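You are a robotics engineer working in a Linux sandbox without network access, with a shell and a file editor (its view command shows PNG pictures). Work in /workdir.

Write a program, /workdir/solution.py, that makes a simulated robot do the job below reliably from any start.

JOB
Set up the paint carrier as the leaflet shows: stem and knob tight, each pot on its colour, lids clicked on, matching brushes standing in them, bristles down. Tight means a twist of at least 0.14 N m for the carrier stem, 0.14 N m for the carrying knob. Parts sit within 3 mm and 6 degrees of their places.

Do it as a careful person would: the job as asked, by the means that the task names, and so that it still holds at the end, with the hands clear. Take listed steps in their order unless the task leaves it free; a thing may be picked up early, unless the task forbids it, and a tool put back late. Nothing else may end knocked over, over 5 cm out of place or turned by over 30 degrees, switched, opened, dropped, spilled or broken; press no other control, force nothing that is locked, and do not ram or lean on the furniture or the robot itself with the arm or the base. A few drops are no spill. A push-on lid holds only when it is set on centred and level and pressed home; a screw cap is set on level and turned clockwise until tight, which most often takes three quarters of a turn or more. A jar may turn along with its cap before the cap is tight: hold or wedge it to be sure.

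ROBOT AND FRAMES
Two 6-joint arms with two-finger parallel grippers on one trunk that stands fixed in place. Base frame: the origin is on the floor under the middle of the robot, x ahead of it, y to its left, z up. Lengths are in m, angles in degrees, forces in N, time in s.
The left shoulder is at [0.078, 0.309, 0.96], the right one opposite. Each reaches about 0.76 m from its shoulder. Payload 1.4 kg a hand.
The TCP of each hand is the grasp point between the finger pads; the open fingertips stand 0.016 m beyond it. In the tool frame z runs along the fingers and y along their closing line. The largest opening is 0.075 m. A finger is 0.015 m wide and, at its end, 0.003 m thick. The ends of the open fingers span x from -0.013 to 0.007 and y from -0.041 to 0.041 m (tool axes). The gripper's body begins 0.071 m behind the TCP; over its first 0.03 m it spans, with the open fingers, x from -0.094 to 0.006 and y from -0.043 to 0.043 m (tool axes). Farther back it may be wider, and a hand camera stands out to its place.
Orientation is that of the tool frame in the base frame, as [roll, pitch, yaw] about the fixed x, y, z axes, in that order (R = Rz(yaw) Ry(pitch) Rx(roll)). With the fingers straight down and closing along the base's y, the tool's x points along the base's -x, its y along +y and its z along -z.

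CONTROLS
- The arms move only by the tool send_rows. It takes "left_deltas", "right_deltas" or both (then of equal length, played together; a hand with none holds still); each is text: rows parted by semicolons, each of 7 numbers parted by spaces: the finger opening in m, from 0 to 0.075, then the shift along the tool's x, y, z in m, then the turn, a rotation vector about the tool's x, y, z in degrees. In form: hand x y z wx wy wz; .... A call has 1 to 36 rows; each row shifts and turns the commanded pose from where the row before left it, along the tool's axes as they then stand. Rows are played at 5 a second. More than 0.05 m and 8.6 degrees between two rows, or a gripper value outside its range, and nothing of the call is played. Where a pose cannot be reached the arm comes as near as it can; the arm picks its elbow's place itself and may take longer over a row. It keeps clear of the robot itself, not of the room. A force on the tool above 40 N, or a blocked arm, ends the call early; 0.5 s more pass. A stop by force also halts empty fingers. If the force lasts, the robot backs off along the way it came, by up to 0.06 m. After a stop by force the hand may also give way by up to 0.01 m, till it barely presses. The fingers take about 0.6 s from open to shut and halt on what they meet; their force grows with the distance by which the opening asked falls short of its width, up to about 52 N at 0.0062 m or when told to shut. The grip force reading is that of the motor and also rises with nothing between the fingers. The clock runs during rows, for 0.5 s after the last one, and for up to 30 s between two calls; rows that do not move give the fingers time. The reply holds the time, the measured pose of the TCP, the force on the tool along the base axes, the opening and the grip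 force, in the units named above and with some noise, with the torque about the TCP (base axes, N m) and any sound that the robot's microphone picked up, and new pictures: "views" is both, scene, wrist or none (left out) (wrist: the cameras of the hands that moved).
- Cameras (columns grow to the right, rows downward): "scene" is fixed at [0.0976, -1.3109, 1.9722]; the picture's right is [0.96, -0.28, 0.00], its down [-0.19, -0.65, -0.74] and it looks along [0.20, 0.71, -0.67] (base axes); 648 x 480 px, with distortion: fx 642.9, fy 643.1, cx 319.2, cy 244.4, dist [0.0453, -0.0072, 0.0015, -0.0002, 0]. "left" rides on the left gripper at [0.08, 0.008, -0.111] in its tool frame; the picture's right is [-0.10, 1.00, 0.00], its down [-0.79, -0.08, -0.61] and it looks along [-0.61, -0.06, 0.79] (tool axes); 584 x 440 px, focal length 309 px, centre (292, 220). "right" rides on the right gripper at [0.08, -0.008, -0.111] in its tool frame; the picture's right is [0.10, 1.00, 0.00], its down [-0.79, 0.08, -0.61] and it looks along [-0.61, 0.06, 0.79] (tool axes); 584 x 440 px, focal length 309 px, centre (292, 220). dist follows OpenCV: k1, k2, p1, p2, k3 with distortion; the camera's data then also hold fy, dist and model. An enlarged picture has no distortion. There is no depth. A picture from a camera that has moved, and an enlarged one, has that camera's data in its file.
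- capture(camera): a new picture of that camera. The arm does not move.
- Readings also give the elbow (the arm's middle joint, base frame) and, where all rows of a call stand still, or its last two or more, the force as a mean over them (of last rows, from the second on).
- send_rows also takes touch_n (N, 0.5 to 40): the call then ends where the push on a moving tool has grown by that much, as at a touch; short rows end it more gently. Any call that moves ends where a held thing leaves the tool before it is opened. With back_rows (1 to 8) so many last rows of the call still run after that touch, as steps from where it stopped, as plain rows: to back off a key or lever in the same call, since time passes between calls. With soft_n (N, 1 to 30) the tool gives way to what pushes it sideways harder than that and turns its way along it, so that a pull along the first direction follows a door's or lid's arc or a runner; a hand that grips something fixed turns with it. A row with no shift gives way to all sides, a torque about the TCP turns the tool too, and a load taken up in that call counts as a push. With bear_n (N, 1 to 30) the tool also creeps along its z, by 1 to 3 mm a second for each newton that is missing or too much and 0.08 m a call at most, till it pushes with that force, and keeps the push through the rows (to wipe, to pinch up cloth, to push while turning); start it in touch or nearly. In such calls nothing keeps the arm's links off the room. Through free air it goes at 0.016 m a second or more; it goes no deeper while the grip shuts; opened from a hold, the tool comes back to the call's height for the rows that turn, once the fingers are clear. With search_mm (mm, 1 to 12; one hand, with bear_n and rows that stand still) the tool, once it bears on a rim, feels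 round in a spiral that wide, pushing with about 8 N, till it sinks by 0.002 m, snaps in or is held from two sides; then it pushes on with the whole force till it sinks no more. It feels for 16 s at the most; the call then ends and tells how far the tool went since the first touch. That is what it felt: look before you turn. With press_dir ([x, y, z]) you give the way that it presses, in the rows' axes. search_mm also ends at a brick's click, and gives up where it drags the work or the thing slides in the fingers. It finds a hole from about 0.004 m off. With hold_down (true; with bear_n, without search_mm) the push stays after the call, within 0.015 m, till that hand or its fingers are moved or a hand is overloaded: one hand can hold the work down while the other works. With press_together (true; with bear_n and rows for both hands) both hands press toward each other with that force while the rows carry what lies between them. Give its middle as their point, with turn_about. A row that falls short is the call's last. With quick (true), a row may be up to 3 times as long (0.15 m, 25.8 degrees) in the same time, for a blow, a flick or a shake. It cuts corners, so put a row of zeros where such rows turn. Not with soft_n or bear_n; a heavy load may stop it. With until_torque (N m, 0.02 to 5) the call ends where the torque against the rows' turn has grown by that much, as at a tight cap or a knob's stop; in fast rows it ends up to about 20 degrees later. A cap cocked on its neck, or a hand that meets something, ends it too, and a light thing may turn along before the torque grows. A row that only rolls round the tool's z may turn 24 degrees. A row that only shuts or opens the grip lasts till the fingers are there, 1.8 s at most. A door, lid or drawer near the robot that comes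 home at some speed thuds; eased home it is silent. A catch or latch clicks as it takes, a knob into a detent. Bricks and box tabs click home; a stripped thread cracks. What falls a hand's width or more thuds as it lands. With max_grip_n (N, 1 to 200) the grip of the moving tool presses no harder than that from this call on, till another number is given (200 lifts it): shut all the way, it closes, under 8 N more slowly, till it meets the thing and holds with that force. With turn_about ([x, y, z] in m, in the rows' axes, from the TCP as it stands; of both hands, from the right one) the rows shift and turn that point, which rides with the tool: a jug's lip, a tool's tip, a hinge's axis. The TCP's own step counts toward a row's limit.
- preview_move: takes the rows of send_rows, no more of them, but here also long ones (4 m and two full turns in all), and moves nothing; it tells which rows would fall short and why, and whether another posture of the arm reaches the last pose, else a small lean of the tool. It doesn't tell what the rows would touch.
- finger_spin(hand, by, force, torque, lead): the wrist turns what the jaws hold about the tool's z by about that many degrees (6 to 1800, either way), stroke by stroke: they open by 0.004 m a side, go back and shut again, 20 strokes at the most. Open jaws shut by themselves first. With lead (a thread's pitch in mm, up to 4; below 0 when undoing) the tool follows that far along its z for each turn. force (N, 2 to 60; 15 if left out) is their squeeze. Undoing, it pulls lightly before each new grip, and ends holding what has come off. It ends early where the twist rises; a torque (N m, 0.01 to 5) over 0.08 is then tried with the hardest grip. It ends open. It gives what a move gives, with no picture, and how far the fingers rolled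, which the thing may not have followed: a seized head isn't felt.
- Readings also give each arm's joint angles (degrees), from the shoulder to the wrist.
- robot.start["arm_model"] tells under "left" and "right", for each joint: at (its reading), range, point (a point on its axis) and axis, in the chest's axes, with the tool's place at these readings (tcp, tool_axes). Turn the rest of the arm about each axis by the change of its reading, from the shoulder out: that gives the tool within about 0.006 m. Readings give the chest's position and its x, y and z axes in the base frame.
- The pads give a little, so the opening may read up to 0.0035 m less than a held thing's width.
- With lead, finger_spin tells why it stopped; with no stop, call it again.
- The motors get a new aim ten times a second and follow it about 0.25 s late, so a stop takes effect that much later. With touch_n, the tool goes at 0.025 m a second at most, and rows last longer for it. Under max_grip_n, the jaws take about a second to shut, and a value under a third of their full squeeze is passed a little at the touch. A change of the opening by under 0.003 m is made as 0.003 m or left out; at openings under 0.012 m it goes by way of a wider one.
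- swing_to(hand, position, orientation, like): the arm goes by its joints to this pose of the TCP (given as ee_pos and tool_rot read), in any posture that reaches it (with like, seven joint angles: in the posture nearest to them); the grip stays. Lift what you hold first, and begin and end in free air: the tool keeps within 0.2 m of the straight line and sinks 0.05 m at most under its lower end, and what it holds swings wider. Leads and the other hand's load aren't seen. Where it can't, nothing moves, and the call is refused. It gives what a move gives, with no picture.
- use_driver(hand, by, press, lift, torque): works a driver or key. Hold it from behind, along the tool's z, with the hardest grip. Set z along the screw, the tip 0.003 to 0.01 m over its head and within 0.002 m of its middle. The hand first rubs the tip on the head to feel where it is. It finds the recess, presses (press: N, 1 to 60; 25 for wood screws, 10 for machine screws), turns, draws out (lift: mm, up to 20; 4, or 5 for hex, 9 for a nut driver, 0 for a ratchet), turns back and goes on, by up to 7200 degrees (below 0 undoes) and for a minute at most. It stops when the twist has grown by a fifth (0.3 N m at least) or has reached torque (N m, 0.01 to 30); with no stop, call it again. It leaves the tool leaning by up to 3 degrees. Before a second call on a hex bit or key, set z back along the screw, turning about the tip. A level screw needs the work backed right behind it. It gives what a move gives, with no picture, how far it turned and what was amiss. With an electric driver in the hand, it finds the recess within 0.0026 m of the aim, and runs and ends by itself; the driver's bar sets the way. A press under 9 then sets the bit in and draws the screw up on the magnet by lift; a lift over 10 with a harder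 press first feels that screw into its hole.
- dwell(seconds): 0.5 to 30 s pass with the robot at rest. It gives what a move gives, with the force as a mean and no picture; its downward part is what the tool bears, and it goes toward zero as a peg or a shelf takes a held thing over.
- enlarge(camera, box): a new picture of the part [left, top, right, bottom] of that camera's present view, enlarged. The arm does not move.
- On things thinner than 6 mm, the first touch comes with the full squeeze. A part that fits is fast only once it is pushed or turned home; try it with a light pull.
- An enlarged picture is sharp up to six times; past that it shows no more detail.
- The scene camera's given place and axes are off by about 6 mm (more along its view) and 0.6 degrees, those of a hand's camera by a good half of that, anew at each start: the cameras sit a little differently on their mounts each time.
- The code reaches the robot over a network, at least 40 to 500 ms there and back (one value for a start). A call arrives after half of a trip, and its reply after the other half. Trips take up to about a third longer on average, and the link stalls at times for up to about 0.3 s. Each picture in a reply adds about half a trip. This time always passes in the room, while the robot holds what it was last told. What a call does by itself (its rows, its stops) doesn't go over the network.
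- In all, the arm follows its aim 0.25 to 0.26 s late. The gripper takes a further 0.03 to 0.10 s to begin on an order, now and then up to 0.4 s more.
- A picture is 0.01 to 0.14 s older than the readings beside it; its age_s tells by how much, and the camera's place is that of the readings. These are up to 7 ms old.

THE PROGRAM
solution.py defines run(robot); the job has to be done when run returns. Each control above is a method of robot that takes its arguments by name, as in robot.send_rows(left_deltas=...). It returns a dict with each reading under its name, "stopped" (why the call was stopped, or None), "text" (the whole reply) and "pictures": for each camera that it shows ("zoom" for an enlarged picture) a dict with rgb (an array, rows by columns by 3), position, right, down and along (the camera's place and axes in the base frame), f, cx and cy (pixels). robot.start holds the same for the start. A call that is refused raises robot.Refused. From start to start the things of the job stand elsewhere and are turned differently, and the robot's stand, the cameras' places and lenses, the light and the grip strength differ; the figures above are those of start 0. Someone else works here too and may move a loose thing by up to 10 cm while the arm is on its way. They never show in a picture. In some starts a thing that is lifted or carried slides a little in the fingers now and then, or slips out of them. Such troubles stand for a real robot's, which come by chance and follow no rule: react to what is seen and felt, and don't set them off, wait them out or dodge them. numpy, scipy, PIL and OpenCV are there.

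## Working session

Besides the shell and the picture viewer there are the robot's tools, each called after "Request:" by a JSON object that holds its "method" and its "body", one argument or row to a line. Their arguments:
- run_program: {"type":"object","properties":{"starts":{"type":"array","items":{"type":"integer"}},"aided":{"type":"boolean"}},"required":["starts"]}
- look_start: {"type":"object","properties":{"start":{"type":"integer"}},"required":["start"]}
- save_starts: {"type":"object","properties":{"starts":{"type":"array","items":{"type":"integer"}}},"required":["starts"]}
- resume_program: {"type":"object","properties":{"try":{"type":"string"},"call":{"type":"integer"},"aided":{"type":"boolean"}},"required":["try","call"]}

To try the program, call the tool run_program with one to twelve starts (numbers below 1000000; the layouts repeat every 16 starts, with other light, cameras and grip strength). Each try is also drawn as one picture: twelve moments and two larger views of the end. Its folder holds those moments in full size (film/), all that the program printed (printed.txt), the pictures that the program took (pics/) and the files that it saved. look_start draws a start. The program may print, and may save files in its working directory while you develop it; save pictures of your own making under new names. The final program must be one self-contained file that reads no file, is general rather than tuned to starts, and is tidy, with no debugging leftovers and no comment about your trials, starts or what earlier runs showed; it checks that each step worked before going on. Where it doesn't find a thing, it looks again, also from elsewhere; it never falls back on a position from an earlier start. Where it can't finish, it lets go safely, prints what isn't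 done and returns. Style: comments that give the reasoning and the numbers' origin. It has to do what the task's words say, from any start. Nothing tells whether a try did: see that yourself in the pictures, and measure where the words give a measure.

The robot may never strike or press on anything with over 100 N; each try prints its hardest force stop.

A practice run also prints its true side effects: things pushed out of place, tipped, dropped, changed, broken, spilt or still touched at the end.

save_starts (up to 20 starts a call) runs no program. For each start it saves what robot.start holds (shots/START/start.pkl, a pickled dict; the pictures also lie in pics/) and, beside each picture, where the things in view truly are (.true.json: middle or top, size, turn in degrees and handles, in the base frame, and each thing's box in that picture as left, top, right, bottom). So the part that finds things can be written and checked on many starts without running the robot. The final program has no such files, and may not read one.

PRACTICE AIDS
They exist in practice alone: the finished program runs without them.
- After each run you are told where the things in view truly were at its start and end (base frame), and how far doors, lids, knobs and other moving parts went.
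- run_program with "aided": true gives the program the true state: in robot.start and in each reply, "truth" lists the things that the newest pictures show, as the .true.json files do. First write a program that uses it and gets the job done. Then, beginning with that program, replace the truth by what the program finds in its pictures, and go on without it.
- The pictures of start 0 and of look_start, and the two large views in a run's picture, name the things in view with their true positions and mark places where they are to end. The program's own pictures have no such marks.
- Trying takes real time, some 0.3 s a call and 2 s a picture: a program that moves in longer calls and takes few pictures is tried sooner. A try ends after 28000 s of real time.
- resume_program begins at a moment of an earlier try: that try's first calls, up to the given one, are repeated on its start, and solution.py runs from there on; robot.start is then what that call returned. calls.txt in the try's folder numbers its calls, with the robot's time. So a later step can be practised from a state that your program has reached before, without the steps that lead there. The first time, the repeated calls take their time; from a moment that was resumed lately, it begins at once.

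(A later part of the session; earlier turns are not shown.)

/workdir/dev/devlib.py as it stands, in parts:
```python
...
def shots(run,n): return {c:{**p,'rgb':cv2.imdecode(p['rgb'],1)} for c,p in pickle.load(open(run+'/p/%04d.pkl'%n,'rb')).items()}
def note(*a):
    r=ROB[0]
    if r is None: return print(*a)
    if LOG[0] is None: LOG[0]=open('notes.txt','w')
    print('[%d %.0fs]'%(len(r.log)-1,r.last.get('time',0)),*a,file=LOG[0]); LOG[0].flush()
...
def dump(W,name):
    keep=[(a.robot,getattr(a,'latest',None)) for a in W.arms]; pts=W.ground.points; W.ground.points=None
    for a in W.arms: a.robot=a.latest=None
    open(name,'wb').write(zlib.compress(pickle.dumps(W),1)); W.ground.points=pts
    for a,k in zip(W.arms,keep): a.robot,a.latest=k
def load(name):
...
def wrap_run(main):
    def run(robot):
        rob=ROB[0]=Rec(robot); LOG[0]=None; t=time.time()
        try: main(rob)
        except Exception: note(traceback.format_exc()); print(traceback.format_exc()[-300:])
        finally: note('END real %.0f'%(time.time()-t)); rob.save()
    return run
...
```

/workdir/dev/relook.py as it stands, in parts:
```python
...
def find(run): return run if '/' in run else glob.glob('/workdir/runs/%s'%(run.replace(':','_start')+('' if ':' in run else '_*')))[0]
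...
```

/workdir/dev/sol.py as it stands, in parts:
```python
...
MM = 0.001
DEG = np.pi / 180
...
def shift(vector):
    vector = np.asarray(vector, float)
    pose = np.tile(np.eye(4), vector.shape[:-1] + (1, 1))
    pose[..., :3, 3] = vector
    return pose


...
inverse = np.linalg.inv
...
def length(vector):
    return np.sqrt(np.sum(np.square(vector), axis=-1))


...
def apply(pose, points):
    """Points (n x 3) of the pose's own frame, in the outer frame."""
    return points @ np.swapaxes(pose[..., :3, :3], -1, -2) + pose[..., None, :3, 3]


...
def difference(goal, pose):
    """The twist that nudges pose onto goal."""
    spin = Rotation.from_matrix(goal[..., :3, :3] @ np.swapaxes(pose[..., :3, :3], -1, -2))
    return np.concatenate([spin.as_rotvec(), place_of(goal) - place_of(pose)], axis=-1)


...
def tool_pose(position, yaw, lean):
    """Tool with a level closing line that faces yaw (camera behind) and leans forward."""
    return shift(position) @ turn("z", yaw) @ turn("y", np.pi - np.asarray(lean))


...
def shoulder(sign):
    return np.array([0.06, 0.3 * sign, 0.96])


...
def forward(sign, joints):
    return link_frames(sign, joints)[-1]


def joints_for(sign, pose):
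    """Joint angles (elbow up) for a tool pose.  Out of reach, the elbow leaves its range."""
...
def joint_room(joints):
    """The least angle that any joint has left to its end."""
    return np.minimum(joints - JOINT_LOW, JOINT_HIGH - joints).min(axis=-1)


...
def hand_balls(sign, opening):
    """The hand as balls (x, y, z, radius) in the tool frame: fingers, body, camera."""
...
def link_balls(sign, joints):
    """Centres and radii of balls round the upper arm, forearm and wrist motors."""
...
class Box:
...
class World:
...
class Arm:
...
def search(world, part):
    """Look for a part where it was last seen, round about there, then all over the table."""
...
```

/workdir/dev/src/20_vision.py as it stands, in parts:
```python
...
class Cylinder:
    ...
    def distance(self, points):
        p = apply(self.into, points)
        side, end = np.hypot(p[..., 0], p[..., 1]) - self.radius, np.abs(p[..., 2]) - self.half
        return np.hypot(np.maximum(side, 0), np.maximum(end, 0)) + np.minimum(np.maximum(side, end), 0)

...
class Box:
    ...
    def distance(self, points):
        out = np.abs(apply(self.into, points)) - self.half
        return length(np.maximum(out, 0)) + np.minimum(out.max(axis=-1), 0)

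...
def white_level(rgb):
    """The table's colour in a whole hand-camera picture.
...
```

View /workdir/dev/m.png

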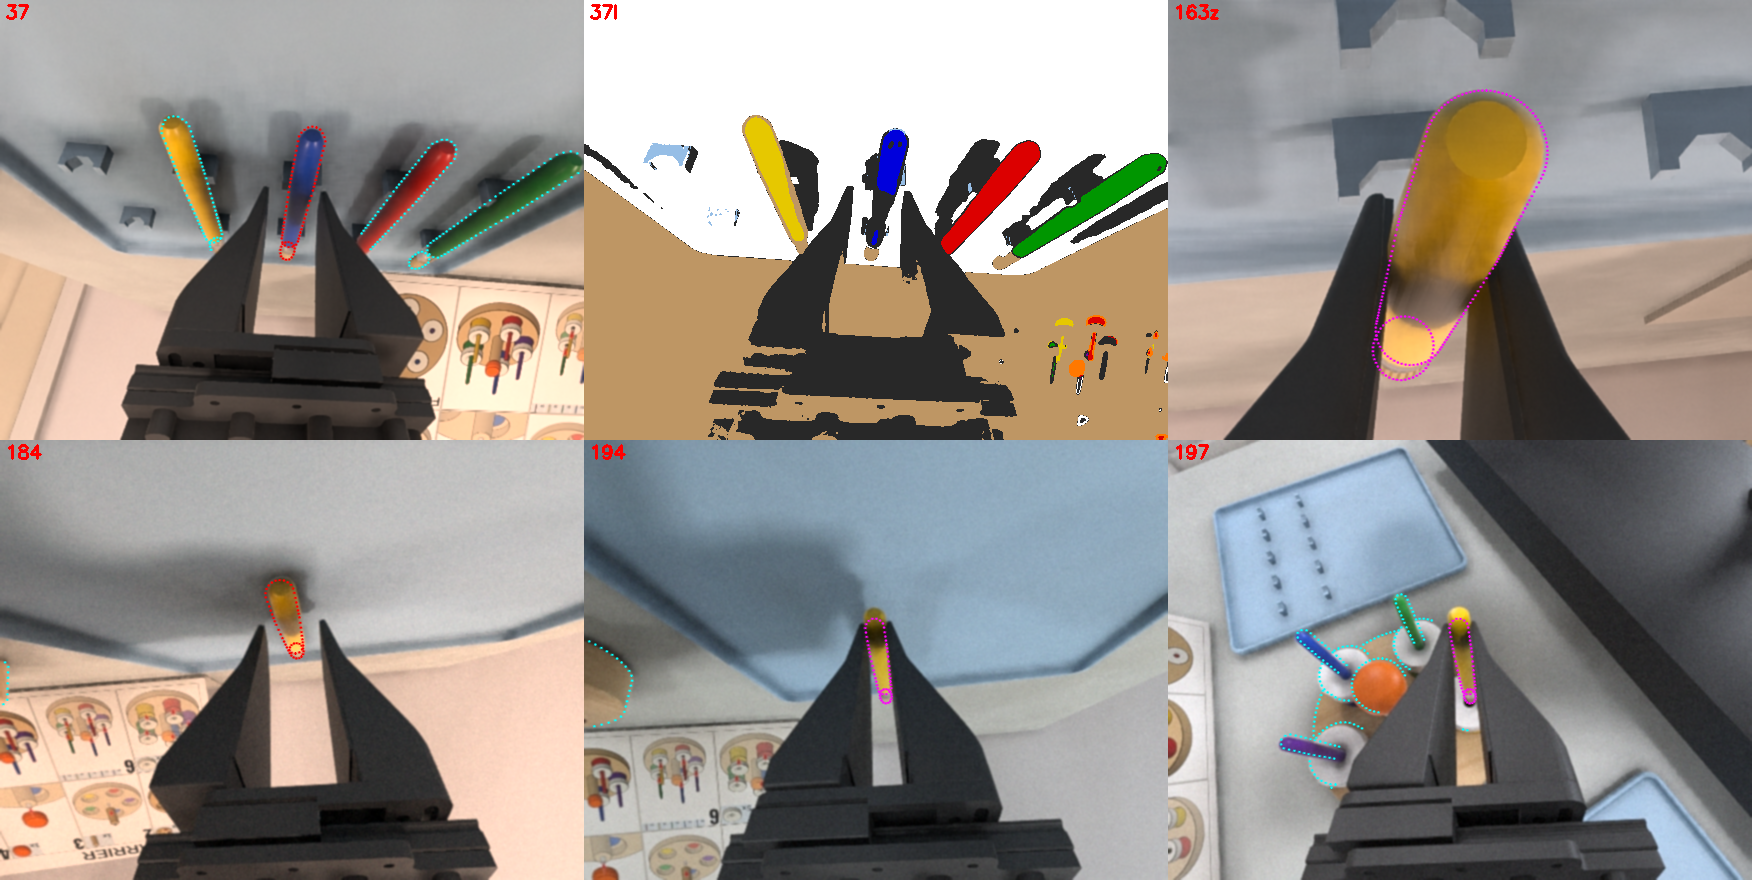

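```bash
cd /workdir; python - <<'E'
import sys; sys.path.insert(0,'/workdir/dev')
from relook import *
for r in ('019:4','022:4','019:0'):
    run=find(r); D={'left':[],'right':[]}
    for f in sorted(glob.glob(run+'/p/*.pkl'))[:150]:
        for c,p in shots(run,int(f[-8:-4])).items():
            if c in D:
                w=white_level(p['rgb']); b=np.median(p['rgb'][385:430,150:400].reshape(-1,3),axis=0); D[c].append([w[1],100*w[0]/w[1],100*w[2]/w[1],b[1],p['rgb'].mean(),np.percentile(p['rgb'][...,1],75)])
    for c in D: print(r,c,len(D[c]),*np.percentile(D[c],[0,10,50,90,100],axis=0).T.round().astype(int))
run=find('022:4'); log=pickle.load(open(run+'/log.pkl','rb'))
for n in (225,226,309,310,312,322):
    r=log[n][2]; print(n,r['left_ee_pos'],r['left_tool_rot'],r['left_joint angles'],[v for k,v in r.items() if 'out of reach' in k][:1] if n in(226,310) else '')
print(sorted(os.listdir(run+'/film')))
E
```

```text
019:4 left 52 [113 146 162 175 184] [ 98  99  99 100 117] [58 95 97 98 98] [38 40 46 57 68] [ 83 100 114 131 150] [123 138 159 173 188]
019:4 right 69 [132 148 162 175 193] [100 101 101 102 104] [90 92 93 93 95] [32 37 49 59 67] [ 90 101 117 142 157] [136 151 165 182 203]
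022:4 left 24 [147 149 172 189 205] [ 85  89  99 100 101] [ 95  96  98 105 111] [36 40 51 60 63] [101 102 131 142 155] [150 152 173 186 202]
022:4 right 50 [150 156 167 183 194] [ 86  87 101 102 102] [ 92  92  92 105 106] [39 44 48 57 63] [110 121 130 141 147] [156 161 172 184 192]
019:0 left 32 [162 168 178 189 196] [101 101 102 102 104] [96 96 97 98 98] [43 45 50 57 59] [123 128 133 144 152] [164 170 179 189 203]
019:0 right 66 [154 164 178 190 199] [101 102 102 103 104] [94 95 95 96 98] [43 46 50 66 78] [104 112 125 149 162] [155 167 179 194 209]
225 [0.2323, 0.4978, 1.0545] [-179.9, 8.7, -135.9] [-48.7, 1.9, 0.0, 84.7, 84.8, 89.2, -4.6] 
226 [0.3138, 0.3556, 0.8006] [-130.3, 17.2, -154.1] [-40.0, 24.8, 0.0, 135.1, 20.2, 38.1, -22.2] ["row 13 (row 13: the arm would meet the robot's body; short by 0.013 m and 3.0 degrees)"]
309 [0.2813, 0.3171, 0.7695] [-175.9, 12.6, 179.5] [-7.2, 10.7, 0.0, 147.8, 9.5, 84.3, -7.5] 
310 [0.2813, 0.3171, 0.7695] [-175.9, 12.6, 179.5] [-7.2, 10.7, 0.0, 147.8, 9.5, 84.2, -7.5] ["row 1 (row 1: the arm would meet the robot's body; short by 0.003 m and 0.0 degrees)"]
312 [0.3049, 0.319, 0.7981] [-176.0, 26.4, -180.0] [-8.3, -0.9, 0.0, 153.8, 1.5, 82.4, -7.5] 
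322 [0.3087, 0.3177, 0.7986] [-176.2, 27.5, 179.8] [-7.8, -0.9, 0.0, 154.2, -0.1, 82.6, -7.1] 
['00_1133s.png', '01_1193s.png', '02_1256s.png', '03_1393s.png', '04_1469s.png', '05_1548s.png', '06_1631s.png', '07_1721s.png', '08_1813s.png', '09_2014s.png', '10_2122s.png', '11_2216s.png']
```

```bash
cd /workdir; cat > solution.py <<'E'
import sys; sys.path.insert(0,'/workdir/dev')
from devlib import *
def main(robot):
    W=World(); a=Arm(robot,'left',W); T0=forward(1,a.read); rng=np.random.default_rng(0); out=[]
    while len(out)<260:
        y=rng.uniform(-.1,.55); z=rng.uniform(.755,1.0); yaw=rng.uniform(-150,120)*DEG; lean=rng.uniform(-60,50)*DEG
        P=np.array([tool_pose([x,y,z],yaw,lean) for x in np.arange(.42,.08,-.01)])
        ok=joint_room(joints_for(1,P))>3*DEG
        if not ok.any(): continue
        P=P[np.argmax(ok):]; ok=ok[np.argmax(ok):]; P=P[:np.argmin(np.r_[ok,False])]
        if len(P)<5 or apply(P[-1],hand_balls(1,.03)[:,:3])[:,0].min()>.2: continue
        Q=np.r_[[T0],P]; st=difference(inverse(Q[:-1])@Q[1:],np.eye(4))
        try: r=robot.preview_move(left_deltas='; '.join(' '.join('%.6f'%v for v in (.03,*s[3:],*s[:3]/DEG)) for s in st))
        except Exception as e: note(e); continue
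        out.append((P,r['text']))
    pickle.dump(out,open('prev.pkl','wb'))
run=wrap_run(main)
E
```

```text
(no output)
```

Request:
{"method": "resume_program", "body": {
  "try": "019_start4",
  "call": 0,
  "aided": true
}}

```text
refused: call: 1 to 1044 in that try
```

```bash
cd /workdir; ls runs | tail -2; python - <<'E'
import pickle,glob
o=pickle.load(open(glob.glob('/workdir/runs/023*/prev.pkl')[0],'rb'))
for P,t in o[:4]: print(len(P),t[:500],'\n')
E
```

```text
021_start4
022_start4Traceback (most recent call last):
  File "<stdin>", line 2, in <module>
IndexError: list index out of range
```

Request:
{"method": "resume_program", "body": {
  "try": "019_start4",
  "call": 1,
  "aided": true
}}

```text
start 4: the program ran to its end; ended at 5 s after 0 calls; force stops 0; side effects: none; picture: runs/023_start4/film.png
truly, at the start (base frame, m): carrier base middle [0.375, -0.043, 0.761], turned -179.0 degrees; red pot middle [0.448, 0.359, 0.771], turned -89.0 degrees; red stubby brush middle [0.421, -0.309, 0.756], turned -97.0 degrees; yellow pot middle [0.347, 0.185, 0.771], turned -89.0 degrees; yellow stubby brush middle [0.409, -0.404, 0.756], turned -97.0 degrees; green pot middle [0.413, 0.274, 0.771], turned 118.0 degrees; green stubby brush middle [0.426, -0.261, 0.756], turned -97.0 degrees; blue pot middle [0.343, 0.357, 0.771], turned -89.0 degrees; blue stubby brush middle [0.415, -0.356, 0.756], turned -97.0 degrees; purple pot middle [0.421, 0.19, 0.771], turned 161.0 degrees; purple stubby brush middle [0.403, -0.452, 0.756], turned -97.0 degrees; funnel lid middle [0.238, 0.354, 0.752], turned 91.0 degrees; funnel lid middle [0.24, 0.268, 0.752], turned 91.0 degrees; funnel lid middle [0.242, 0.182, 0.752],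 turned 91.0 degrees; funnel lid middle [0.265, -0.251, 0.752], turned 83.0 degrees; funnel lid middle [0.255, -0.337, 0.752], turned 83.0 degrees
truly, at the end (base frame, m): carrier base middle [0.375, -0.043, 0.761], turned -179.0 degrees; red pot middle [0.448, 0.359, 0.771], turned -89.0 degrees; red stubby brush middle [0.421, -0.309, 0.756], turned -97.0 degrees; yellow pot middle [0.347, 0.185, 0.771], turned -89.0 degrees; yellow stubby brush middle [0.409, -0.404, 0.756], turned -97.0 degrees; green pot middle [0.413, 0.274, 0.771], turned 118.0 degrees; green stubby brush middle [0.426, -0.261, 0.756], turned -97.0 degrees; blue pot middle [0.343, 0.357, 0.771], turned -89.0 degrees; blue stubby brush middle [0.415, -0.356, 0.756], turned -97.0 degrees; purple pot middle [0.421, 0.19, 0.771], turned 161.0 degrees; purple stubby brush middle [0.403, -0.452, 0.756], turned -97.0 degrees; funnel lid middle [0.238, 0.354, 0.752], turned 91.0 degrees; funnel lid middle [0.24, 0.268, 0.752], turned 91.0 degrees; funnel lid middle [0.242, 0.182, 0.752], turned 91.0 degrees; funnel lid middle [0.265, -0.251, 0.752], turned 83.0 degrees; funnel lid middle [0.255, -0.337, 0.752], turned 83.0 degrees
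ne 4, in main
    W=World(); a=Arm(robot,'left',W); T0=forward(1,a.read); rng=np.random.default_rng(0); out=[]
                 ~~~^^^^^^^^^^^^^^^^
  File "/workdir/dev/sol.py", line 1040, in __init__
    shot = robot.start["pictures"][side]
           ~~~~~~~~~~~~~~~~~~~~~~~^^^^^^
KeyError: 'left'
```

```bash
cd /workdir; sed -i "s#W=World(); a=Arm(robot,'left',W);#W=revive(robot,'019_start4/s/0000.pkl'); a=W.arms[1];#" solution.py
```

```text
(no output)
```

Request:
{"method": "resume_program", "body": {
  "try": "019_start4",
  "call": 1,
  "aided": true
}}

```text
start 4: the program ran to its end; ended at 107 s after 260 calls; force stops 0; side effects: none; picture: runs/024_start4/film.png
truly, at the start (base frame, m): carrier base middle [0.375, -0.043, 0.761], turned -179.0 degrees; red pot middle [0.448, 0.359, 0.771], turned -89.0 degrees; red stubby brush middle [0.421, -0.309, 0.756], turned -97.0 degrees; yellow pot middle [0.347, 0.185, 0.771], turned -89.0 degrees; yellow stubby brush middle [0.409, -0.404, 0.756], turned -97.0 degrees; green pot middle [0.413, 0.274, 0.771], turned 118.0 degrees; green stubby brush middle [0.426, -0.261, 0.756], turned -97.0 degrees; blue pot middle [0.343, 0.357, 0.771], turned -89.0 degrees; blue stubby brush middle [0.415, -0.356, 0.756], turned -97.0 degrees; purple pot middle [0.421, 0.19, 0.771], turned 161.0 degrees; purple stubby brush middle [0.403, -0.452, 0.756], turned -97.0 degrees; funnel lid middle [0.238, 0.354, 0.752], turned 91.0 degrees; funnel lid middle [0.24, 0.268, 0.752], turned 91.0 degrees; funnel lid middle [0.242, 0.182, 0.752], turned 91.0 degrees; funnel lid middle [0.265, -0.251, 0.752], turned 83.0 degrees; funnel lid middle [0.255, -0.337, 0.752], turned 83.0 degrees
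truly, at the end (base frame, m): carrier base middle [0.375, -0.043, 0.761], turned -179.0 degrees; red pot middle [0.448, 0.359, 0.771], turned -89.0 degrees; red stubby brush middle [0.421, -0.309, 0.756], turned -97.0 degrees; yellow pot middle [0.347, 0.185, 0.771], turned -89.0 degrees; yellow stubby brush middle [0.409, -0.404, 0.756], turned -97.0 degrees; green pot middle [0.413, 0.274, 0.771], turned 118.0 degrees; green stubby brush middle [0.426, -0.261, 0.756], turned -97.0 degrees; blue pot middle [0.343, 0.357, 0.771], turned -89.0 degrees; blue stubby brush middle [0.415, -0.356, 0.756], turned -97.0 degrees; purple pot middle [0.421, 0.19, 0.771], turned 161.0 degrees; purple stubby brush middle [0.403, -0.452, 0.756], turned -97.0 degrees; funnel lid middle [0.238, 0.354, 0.752], turned 91.0 degrees; funnel lid middle [0.24, 0.268, 0.752], turned 91.0 degrees; funnel lid middle [0.242, 0.182, 0.752], turned 91.0 degrees; funnel lid middle [0.265, -0.251, 0.752], turned 83.0 degrees; funnel lid middle [0.255, -0.337, 0.752], turned 83.0 degrees
```

```bash
cd /workdir; python - <<'E'
import pickle,glob
o=pickle.load(open(glob.glob('/workdir/runs/024*/prev.pkl')[0],'rb'))
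for P,t in o[:4]: print(len(P),t[:400],'\n')
E
```

```text
23 left hand would fall short: row 1, 2, 3, 4, 5, 6, 7, 8, 9, 10, 11, 12, 13, 14, 15, 16, 17, 18, 19, 20, 21, 22, 23 (row 1: the arm would meet the robot's body; short by 0.113 m and 76.0 degrees; no clear posture reaches the last pose from here) 

34 every row is in reach 

23 left hand would fall short: row 22, 23 (row 22: the arm would meet the robot's body; short by 0.014 m and 0.0 degrees; no clear posture reaches the last pose from here; it does with the tool turned by [-8.0, -8.0, 10.0] degrees about the base axes) 

31 left hand would fall short: row 31 (row 31: the arm would meet the robot's body; short by 0.01 m and 0.0 degrees; no clear posture reaches the last pose from here; it does with the tool turned by [-5.0, 14.0, 3.0] degrees about the base axes) 
```

```bash
cd /workdir; cat > dev/body.py <<'E'
import sys,re; sys.path.insert(0,'/workdir/dev')
from devlib import *
o=pickle.load(open(glob.glob('/workdir/runs/024*/prev.pkl')[0],'rb'))
B=hand_balls(1,.03); bar=Box(shift([0,0,.845]),[.32,.92,.07]); bad=[];good=[]
for P,t in o:
    m=re.search(r'short: row ([\d, ]+) \(',t)
    if not m: good+=list(P); continue
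    rows=[int(x) for x in m.group(1).split(',')]
    if rows[0]==1 or 'meet' not in t: continue
    good+=list(P[:rows[0]-1]); bad.append(P[rows[0]-1])
good=np.array(good);bad=np.array(bad)
def gaps(P):
    h=apply(P,B[:,:3]); l,r=link_balls(1,joints_for(1,P))
    return [bar.distance(h)-B[:,3],bar.distance(l[:,5:])-r[5:],length((h-shoulder(1))[...,:2])-B[:,3]-.06,h[...,0]-.06]
if __name__=='__main__':
  print(len(good),len(bad),len(B)); G=gaps(bad)
  for i in np.argsort(G[0].min(1)): 
    k=G[0][i].argmin(); print(*[int(g[i].min()/MM) for g in G],'ball',k,(apply(bad[i],B[k:k+1,:3])[0]/MM).astype(int),'q',(joints_for(1,bad[i])/DEG).astype(int))
  print([np.percentile(g.min(1),[0,.5,2])/MM for g in gaps(good)])
E
python dev/body.py | tr -s ' '
```

```text
5441 171 111
-24 123 52 93 ball 110 [153 390 868] q [-28 18 142 14 88 -11]
-22 103 -22 47 ball 110 [107 328 875] q [-11 -23 166 9 87 -5]
-21 55 39 17 ball 97 [149 448 833] q [-58 26 138 31 94 -14]
-20 114 25 32 ball 110 [ 92 201 877] q [ 56 -32 164 6 117 28]
-20 102 13 43 ball 110 [103 218 877] q [ 39 -21 162 9 106 27]
-17 90 41 -3 ball 39 [148 440 847] q [-58 -1 144 34 88 -26]
-17 6 8 57 ball 74 [130 360 874] q [-58 2 151 63 51 37]
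-16 145 -11 0 ball 0 [116 177 864] q [ 62 -49 156 51 75 -31]
-15 81 185 11 ball 62 [155 51 873] q [ 54 29 114 59 43 58]
-15 65 200 -1 ball 110 [ 58 -37 882] q [ 78 22 112 59 128 111]
-13 86 19 96 ball 110 [156 308 884] q [-31 15 148 19 88 22]
-13 147 -14 -20 ball 0 [ 74 433 867] q [-75 -36 150 49 100 31]
-13 47 60 71 ball 108 [144 455 850] q [-44 -3 158 22 49 -87]
-13 123 46 104 ball 110 [164 367 867] q [-37 -21 164 -10 105 13]
-11 137 -25 52 ball 0 [132 382 870] q [-49 -23 144 57 90 22]
-11 44 81 17 ball 96 [159 419 851] q [-65 0 160 5 46 -69]
-10 74 23 28 ball 63 [160 146 872] q [ 42 29 123 80 79 7]
-10 97 108 28 ball 59 [160 458 877] q [-52 -1 142 38 87 -86]
-10 98 33 39 ball 4 [105 192 871] q [ 11 6 143 63 61 36]
-10 19 69 111 ball 104 [181 160 865] q [ 45 35 152 5 130 -69]
-9 82 69 51 ball 110 [111 108 888] q [ 49 -8 148 45 122 99]
-9 124 96 108 ball 110 [168 163 863] q [ 40 24 131 16 92 20]
-9 87 38 17 ball 110 [ 77 419 888] q [-37 -25 162 26 68 -51]
-9 122 130 108 ball 110 [168 122 867] q [ 55 0 147 -15 107 16]
-9 104 92 16 ball 57 [161 439 881] q [-49 -4 143 37 85 -61]
-8 123 189 -29 ball 12 [153 33 868] q [ 76 9 119 48 114 82]
-8 135 17 -29 ball 13 [154 375 873] q [-55 -39 153 52 66 -60]
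-8 88 61 109 ball 110 [169 404 840] q [-12 -9 164 8 59 -59]
-8 124 12 34 ball 5 [105 453 872] q [ -43 -33 152 55 102 -113]
-8 101 49 103 ball 110 [169 364 854] q [-42 -15 163 -8 114 26]
-7 157 34 93 ball 0 [153 341 865] q [ -6 39 117 79 93 -2]
-7 76 36 110 ball 110 [170 268 810] q [ 11 10 162 -26 97 10]
-7 57 -12 58 ball 75 [128 315 884] q [ 22 -25 163 57 135 -68]
-7 54 119 0 ball 81 [158 463 838] q [-58 15 145 20 106 -85]
-7 114 83 22 ball 1 [154 438 828] q [-45 0 138 44 93 -41]
-7 85 153 110 ball 110 [170 96 811] q [ 47 16 143 0 127 60]
-7 116 -16 42 ball 4 [146 214 874] q [ 59 -12 139 62 91 -11]
-7 151 114 94 ball 1 [154 119 851] q [ 33 38 109 75 68 21]
-6 88 213 111 ball 110 [171 -18 846] q [ 56 26 117 40 122 99]
-5 84 99 75 ball 110 [135 139 892] q [ 58 15 131 18 93 13]
-5 131 1 75 ball 0 [156 285 822] q [ 2 10 139 52 84 12]
-4 132 18 63 ball 5 [134 419 876] q [-21 -31 151 59 104 -93]
-4 138 -10 10 ball 20 [ 91 459 875] q [-69 -31 152 36 100 25]
-4 67 17 86 ball 74 [163 365 886] q [-36 2 144 68 62 33]
-4 118 -3 46 ball 110 [106 358 893] q [-58 -33 162 12 98 10]
-3 92 232 20 ball 56 [167 7 874] q [ 64 25 110 44 90 72]
-3 48 114 60 ball 86 [159 467 814] q [-47 23 148 4 113 -98]
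-3 120 22 16 ball 4 [134 370 878] q [-69 -17 143 64 80 43]
-3 143 101 45 ball 21 [160 5 880] q [ 70 -3 135 17 98 14]
-2 106 68 115 ball 110 [175 390 844] q [-37 10 149 -6 91 3]
-2 98 66 64 ball 46 [163 417 879] q [-57 -6 142 50 79 57]
-2 149 -3 -3 ball 6 [159 289 876] q [ 23 -47 153 59 109 52]
-2 71 142 115 ball 110 [175 62 806] q [ 45 22 138 23 123 97]
-1 101 80 18 ball 65 [148 469 808] q [-62 48 115 55 99 -11]
-1 98 228 38 ball 1 [159 -43 813] q [63 32 99 51 85 51]
-1 115 10 85 ball 110 [145 324 896] q [ 24 -32 162 23 73 -30]
0 127 7 14 ball 39 [166 324 878] q [-18 -32 155 45 81 -35]
0 164 44 101 ball 0 [161 268 842] q [ 1 44 116 76 77 7]
0 165 124 101 ball 0 [161 143 863] q [ 25 42 108 79 59 22]
0 131 256 102 ball 0 [162 -32 820] q [ 51 37 101 49 60 73]
0 101 -1 -20 ball 13 [160 347 883] q [ -75 -33 154 68 43 -103]
0 140 31 102 ball 0 [162 322 819] q [-12 23 131 57 86 6]
1 89 164 68 ball 110 [128 41 899] q [ 46 28 131 24 75 73]
1 87 216 35 ball 64 [171 18 886] q [ 66 21 113 47 107 100]
1 160 67 103 ball 0 [163 403 856] q [-22 33 115 75 99 -9]
1 147 20 73 ball 5 [162 262 881] q [ 36 -27 144 63 91 -60]
2 158 -28 48 ball 4 [160 365 883] q [-31 -19 139 62 89 16]
2 115 8 69 ball 5 [135 298 884] q [ 31 -7 140 70 101 -24]
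3 131 136 101 ball 6 [164 111 807] q [ 32 26 128 43 64 54]
3 139 -10 41 ball 28 [168 294 875] q [ 0 -17 148 50 89 27]
3 46 55 114 ball 76 [174 245 832] q [ 32 7 157 23 127 -76]
3 140 240 74 ball 0 [165 -10 847] q [ 54 27 103 54 72 71]
3 162 -24 48 ball 2 [159 358 885] q [-24 -11 136 65 89 4]
3 51 82 114 ball 76 [174 195 862] q [ 47 5 148 36 127 -73]
3 110 9 15 ball 110 [ 75 386 901] q [-39 -31 161 24 74 -29]
4 157 5 38 ball 7 [166 296 880] q [-10 -42 150 59 73 -53]
4 140 39 77 ball 18 [167 369 879] q [-14 -21 145 62 114 106]
4 83 64 115 ball 100 [175 440 867] q [-49 12 140 29 88 34]
5 123 75 97 ball 26 [169 448 878] q [-21 -9 147 45 137 95]
5 100 265 64 ball 56 [169 -22 796] q [57 57 89 52 55 57]
5 92 226 90 ball 49 [173 -37 808] q [59 54 83 64 76 30]
5 100 32 83 ball 28 [170 405 811] q [-36 22 133 44 89 0]
5 151 17 87 ball 4 [164 270 886] q [-14 -28 145 66 81 67]
5 99 128 114 ball 76 [174 117 888] q [ 43 7 140 31 86 -81]
5 111 105 76 ball 57 [177 443 872] q [-37 1 142 36 94 -77]
6 115 251 74 ball 49 [172 -46 801] q [55 60 82 67 59 41]
6 125 97 56 ball 1 [167 91 833] q [ 49 13 123 49 85 32]
6 100 56 84 ball 49 [174 361 811] q [-10 14 149 27 101 -44]
6 87 48 117 ball 100 [177 394 861] q [-24 -9 164 1 120 48]
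6 29 67 119 ball 104 [191 169 903] q [ 40 23 152 19 133 -67]
7 161 53 108 ball 0 [168 262 860] q [ -6 41 117 78 72 11]
7 90 81 101 ball 110 [161 482 891] q [-22 14 151 16 97 -70]
7 105 71 113 ball 74 [179 403 883] q [-18 -5 152 33 103 94]
7 147 -24 23 ball 4 [126 271 889] q [ 7 -15 141 71 83 21]
8 139 221 95 ball 23 [171 -86 881] q [ 64 13 124 1 64 -26]
8 83 67 119 ball 96 [179 384 865] q [ -28 -1 152 32 70 -103]
8 120 -3 74 ball 56 [179 364 880] q [-24 0 143 45 87 16]
8 50 54 119 ball 80 [179 380 857] q [-38 16 142 56 51 40]
8 135 35 95 ball 49 [172 146 892] q [ 44 -22 152 24 76 -25]
8 119 -3 54 ball 57 [171 236 793] q [ 9 55 124 56 82 4]
9 123 29 99 ball 49 [173 289 890] q [ -8 -26 152 53 59 -90]
9 140 132 102 ball 0 [170 106 835] q [ 31 12 132 44 66 67]
9 105 87 115 ball 100 [175 472 872] q [-57 51 106 79 69 12]
9 38 94 119 ball 91 [180 126 877] q [ 57 40 113 72 111 -19]
10 80 57 121 ball 100 [181 398 847] q [-30 0 160 2 111 49]
10 170 20 77 ball 0 [162 260 891] q [ 4 -31 143 67 93 73]
10 119 66 111 ball 57 [181 173 880] q [ 37 -15 152 24 72 -43]
10 153 117 100 ball 13 [170 443 801] q [-22 41 121 54 118 -32]
10 21 150 121 ball 76 [181 78 841] q [ 62 35 115 63 124 -39]
10 78 59 121 ball 96 [181 351 841] q [ 2 13 157 13 108 -73]
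11 112 68 114 ball 65 [182 215 885] q [ 32 -13 152 31 76 -54]
11 150 116 107 ball 0 [167 139 799] q [ 13 49 120 56 47 32]
12 141 59 110 ball 6 [173 351 805] q [-23 33 124 58 86 4]
12 57 56 123 ball 80 [183 331 812] q [-20 13 158 15 52 77]
13 75 80 124 ball 85 [184 456 867] q [-49 19 133 51 70 36]
13 104 101 108 ball 57 [185 454 859] q [-15 26 145 22 145 -71]
13 84 54 124 ball 96 [184 295 852] q [ 12 1 158 19 86 -70]
14 106 63 110 ball 57 [185 359 817] q [ -3 21 147 27 108 -48]
14 104 79 125 ball 96 [185 396 882] q [-24 -2 151 32 84 -94]
14 131 49 101 ball 48 [181 251 888] q [ 0 -12 148 47 82 63]
14 95 92 108 ball 57 [185 426 803] q [-12 35 145 16 130 -65]
15 143 37 104 ball 29 [179 251 882] q [ 13 -27 150 51 67 -75]
15 144 135 109 ball 12 [176 120 803] q [ 25 33 126 43 58 50]
15 108 70 107 ball 21 [176 403 799] q [ 6 47 133 44 132 -33]
15 113 70 120 ball 49 [183 408 884] q [ -6 -2 150 39 118 -75]
15 113 122 84 ball 56 [187 140 863] q [ 36 6 140 33 82 82]
15 81 162 126 ball 76 [186 10 870] q [ 51 20 136 5 71 -46]
16 97 46 108 ball 56 [187 352 806] q [-32 45 126 51 72 17]
17 117 40 97 ball 39 [178 241 795] q [ 30 51 118 61 100 -8]
17 149 -34 36 ball 4 [131 359 898] q [-32 -11 135 72 89 2]
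17 133 16 79 ball 4 [144 250 899] q [-16 -13 142 71 70 41]
17 125 100 119 ball 56 [188 457 872] q [-50 33 113 67 81 11]
18 107 63 118 ball 0 [178 239 803] q [-17 28 137 46 63 34]
18 151 10 57 ball 5 [153 270 899] q [ 44 -28 142 70 96 -56]
18 143 -5 67 ball 39 [184 194 885] q [ 33 -11 142 44 89 -2]
19 100 -18 43 ball 75 [113 364 911] q [ -5 -53 165 54 139 -107]
19 62 89 130 ball 96 [190 140 846] q [ 52 53 108 71 109 -14]
19 95 75 130 ball 76 [190 222 875] q [ 1 14 151 24 54 -108]
23 172 -29 42 ball 4 [150 330 905] q [ -4 -11 134 74 91 -3]
24 188 -25 48 ball 0 [133 440 906] q [-52 -37 143 52 98 21]
24 163 -5 71 ball 110 [131 309 922] q [ 4 -38 157 22 86 -4]
25 143 -40 35 ball 4 [116 357 907] q [-46 -15 136 75 86 11]
28 183 13 79 ball 0 [163 277 909] q [ -5 -35 140 74 95 87]
28 117 10 43 ball 5 [165 291 910] q [ 57 -22 143 73 110 -52]
29 84 -5 55 ball 75 [135 279 921] q [ 50 -31 156 67 137 -72]
31 174 13 7 ball 1 [173 343 909] q [-47 -38 143 69 58 -77]
31 169 -10 67 ball 21 [192 196 895] q [ 30 -32 148 41 84 -13]
37 148 -6 58 ball 48 [206 363 882] q [-13 -9 145 42 89 -7]
39 168 2 37 ball 110 [ 97 371 937] q [-42 -41 155 27 79 -12]
40 142 6 3 ball 4 [136 220 921] q [ 76 -16 133 78 97 -25]
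41 181 -16 51 ball 7 [202 223 885] q [ 20 -19 139 52 91 10]
41 182 142 -65 ball 0 [102 66 922] q [ 81 0 113 72 109 106]
42 187 5 74 ball 4 [163 229 924] q [ 3 -37 140 75 82 100]
45 127 20 15 ball 4 [ 85 413 927] q [-28 0 133 83 108 -23]
46 175 1 58 ball 4 [138 274 928] q [-10 -15 133 80 78 29]
49 170 3 12 ball 4 [ 99 211 930] q [ 17 -28 139 79 73 56]
51 198 0 5 ball 0 [156 224 933] q [ 57 -36 136 79 86 -66]
53 167 -37 13 ball 4 [103 359 935] q [-30 -15 132 84 92 -6]
57 183 149 -87 ball 0 [121 41 939] q [ 99 -7 123 54 138 77]
60 217 -14 -39 ball 0 [128 370 942] q [-34 -44 135 78 82 -37]
64 199 -50 -13 ball 4 [118 259 945] q [ 33 -28 132 84 87 15]
64 210 -2 68 ball 5 [145 303 946] q [ 17 -34 133 82 92 -55]
72 201 186 -90 ball 0 [120 10 953] q [ 96 1 109 61 134 80]
74 200 372 192 ball 110 [ 252 -129 886] q [ 51 55 65 56 101 82]
76 200 3 72 ball 4 [173 212 957] q [ -6 -38 137 78 69 95]
84 210 -6 70 ball 110 [130 293 982] q [-12 -37 144 42 101 18]
92 233 -40 37 ball 1 [230 253 941] q [ 11 -42 138 54 92 4]
93 176 -16 46 ball 74 [116 254 985] q [ 0 -50 146 75 47 102]
111 230 298 184 ball 110 [244 -27 977] q [48 58 53 78 81 38]
181 224 340 292 ball 96 [352 -61 874] q [ 48 52 68 41 77 -34]
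182 274 287 239 ball 1 [334 -83 938] q [52 48 39 77 88 -6]
[array([-22.75, -15.13, -7.91]), array([11.73, 60.69, 91.71]), array([-88.08, -25.88, 1.17]), array([-117.81, -66.56, -20.3 ])]
```

```bash
cd /workdir; ls; ls dev dev/src; wc dev/src/*.py; cat dev/build.sh; cat dev/full.py; cat dev/devlib.py
```

```text
dev
pics
runs
shots
solution.py
start0
dev:
__pycache__
basefit.py
basefit2.py
basefit3.py
body.py
build.sh
cmp.py
col.py
devlib.py
errfit.py
errfit2.py
fk1.py
fric.py
full.py
grip.py
hfit.py
lib0.py
m.png
m2.png
mont.py
n.sh
offw.py
plat.py
poses.pkl
prof.py
proffit.py
proffit2.py
relook.py
sc0.png
sc1.png
sc2.png
sc3.png
sol.py
src
steps.py
stiff.py
sub.py
t_vis.py
tru.py
wview.py

dev/src:
05_trace.py
10_geometry.py
20_vision.py
30_world.py
35_ground.py
40_arm.py
50_paths.py
60_survey.py
65_check.py
70_grips.py
80_skills.py
85_screw.py
90_plan.py
     1      3     20 dev/src/05_trace.py
   239   1206   9274 dev/src/10_geometry.py
   371   2428  19871 dev/src/20_vision.py
   307   1998  16440 dev/src/30_world.py
    90    540   5003 dev/src/35_ground.py
   206   1138  10605 dev/src/40_arm.py
   132    863   6735 dev/src/50_paths.py
   108    614   5052 dev/src/60_survey.py
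    38    300   2117 dev/src/65_check.py
   111    834   6146 dev/src/70_grips.py
   231   1366  10905 dev/src/80_skills.py
   118    717   5965 dev/src/85_screw.py
   146    789   6500 dev/src/90_plan.py
  2098  12796 104633 total
cd /workdir; cat dev/src/[0-9]*.py > dev/sol.py
import sys; sys.path.insert(0,'/workdir/dev')
from devlib import *
run=wrap_run(sol.run)
import sys,pickle,time,traceback,os,copy,zlib,glob; sys.path.insert(0,'/workdir/dev')
import sol
from sol import *
np.set_printoptions(linewidth=200,suppress=True,precision=2)
LOG=[None]; ROB=[None]
class Rec:
    def __init__(s,robot):
        s.r=robot; s.start=robot.start; s.log=[('start',{},s.strip(robot.start))]; s.Refused=robot.Refused; s.last=robot.start
        for d in 'pws': os.makedirs(d,exist_ok=True)
    def strip(s,r): return {k:v for k,v in r.items() if k!='pictures'}
    def __getattr__(s,n):
        def f(**k):
            r=getattr(s.r,n)(**k)
            if r.get('pictures'): pickle.dump({c:{**p,'rgb':cv2.imencode('.png',p['rgb'],[cv2.IMWRITE_PNG_COMPRESSION,1])[1]} for c,p in r['pictures'].items()},open('p/%04d.pkl'%len(s.log),'wb'))
            s.log.append((n,k,s.strip(r)))
            if 'left_ee_pos' in r or 'right_ee_pos' in r: s.last={**s.last,**r}
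            return r
        return f
    def save(s): pickle.dump(s.log,open('log.pkl','wb'))
def shots(run,n): return {c:{**p,'rgb':cv2.imdecode(p['rgb'],1)} for c,p in pickle.load(open(run+'/p/%04d.pkl'%n,'rb')).items()}
def note(*a):
    r=ROB[0]
    if r is None: return print(*a)
    if LOG[0] is None: LOG[0]=open('notes.txt','w')
    print('[%d %.0fs]'%(len(r.log)-1,r.last.get('time',0)),*a,file=LOG[0]); LOG[0].flush()
def draw(W,arm,pic):
    im=np.clip(pic.rgb[...,::-1]*255,0,255).astype(np.uint8).copy()
    for p in W.parts:
        if p.state=='loose' or p.state=='fitted' and p.kind=='brush': T=inverse(arm.camera())@W.pose_of(p); o=W.outline(arm,W.members(p))
        elif p is arm.holding: T=p.pose; o=Outline([(p,np.eye(4))],[],True)
        else: continue
        if T[2,3]<-0.1 or length(T[:3,3])>0.7: continue
        for u in pic.project(o.points(pic,T)[0]): cv2.circle(im,(int(u[0]*16),int(u[1]*16)),10,(0,0,255) if p.misses else (255,0,255) if p.state=='held' else (255,255,0),-1,cv2.LINE_AA,4)
    return im
def dump(W,name):
    keep=[(a.robot,getattr(a,'latest',None)) for a in W.arms]; pts=W.ground.points; W.ground.points=None
    for a in W.arms: a.robot=a.latest=None
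    open(name,'wb').write(zlib.compress(pickle.dumps(W),1)); W.ground.points=pts
    for a,k in zip(W.arms,keep): a.robot,a.latest=k
def load(name):
    b=open(name,'rb').read(); W=pickle.loads(zlib.decompress(b) if b[0]==0x78 else b); W.ground.points=Ground().points
    for p in W.parts:
        for k,v in Part(p.kind,p.colour).__dict__.items():
            if not hasattr(p,k) or k in('radius','height'): setattr(p,k,v)
    for k,v in World().__dict__.items():
        if not hasattr(W,k): setattr(W,k,v)
    for a in W.arms: a.__dict__.setdefault('heard',''); a.__dict__.setdefault('load_doubt',.0003)
    return W
_look=Arm.look
def look(self,close_up=None):
    n=len(ROB[0].log); dump(self.world,'w/%04d.pkl'%n)
    t=time.process_time(); seen=_look(self,close_up); W=self.world; lost=[str(p) for p in W.parts if p.state=='lost']
    note('look',n,self.side,'%.2f'%(time.process_time()-t),'seen',len(seen),'base' if W.base in seen else '','LOAD-UNSEEN' if self.holding is not None and self.holding not in seen else '',('lost',lost if len(lost)<3 else len(lost)) if lost else '',[str(p) for p in W.parts if p.misses] or '')
    return seen
Arm.look=look
USUAL=('_ee_pos','_tool_rot','_force','force','_torque','_opening','angles','_elbow','z of','position','axes','time','text','pictures','truth','real')
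def extra(r): return {k:v for k,v in r.items() if not k.endswith(USUAL) and v and not k.startswith('stopped ')}
_send=Arm.send
def send(self,path,options):
    try: return _send(self,path,options)
    finally:
        r=ROB[0].log[-1][2]
        if extra(r): note('   !',extra(r))
Arm.send=send
def wrap_run(main):
    def run(robot):
        rob=ROB[0]=Rec(robot); LOG[0]=None; t=time.time()
        try: main(rob)
        except Exception: note(traceback.format_exc()); print(traceback.format_exc()[-300:])
        finally: note('END real %.0f'%(time.time()-t)); rob.save()
    return run
sol.trace=note
def revive(robot,path):
    W=load('/workdir/runs/'+path)
    for a in W.arms: a.robot=robot
    if 'left_ee_pos' not in robot.start: robot.dwell(seconds=.5)
    for a in W.arms: a.take_readings(robot.last)
    return W
def tr(*names):
    for l in ROB[0].log[::-1][:2]:
        T=[(t['name'][-8:],t['centre'],t['yaw'],t['tilt']) for t in l[2].get('truth',[]) if any(n in t['name'] for n in names) and (t['centre'][2]>.773 or 'base' in t['name'])]
        if T: return T
_adv=sol.advance
def advance(W):
    dump(W,'s/%04d.pkl'%(len(ROB[0].log)-1)); return _adv(W)
sol.advance=advance
```

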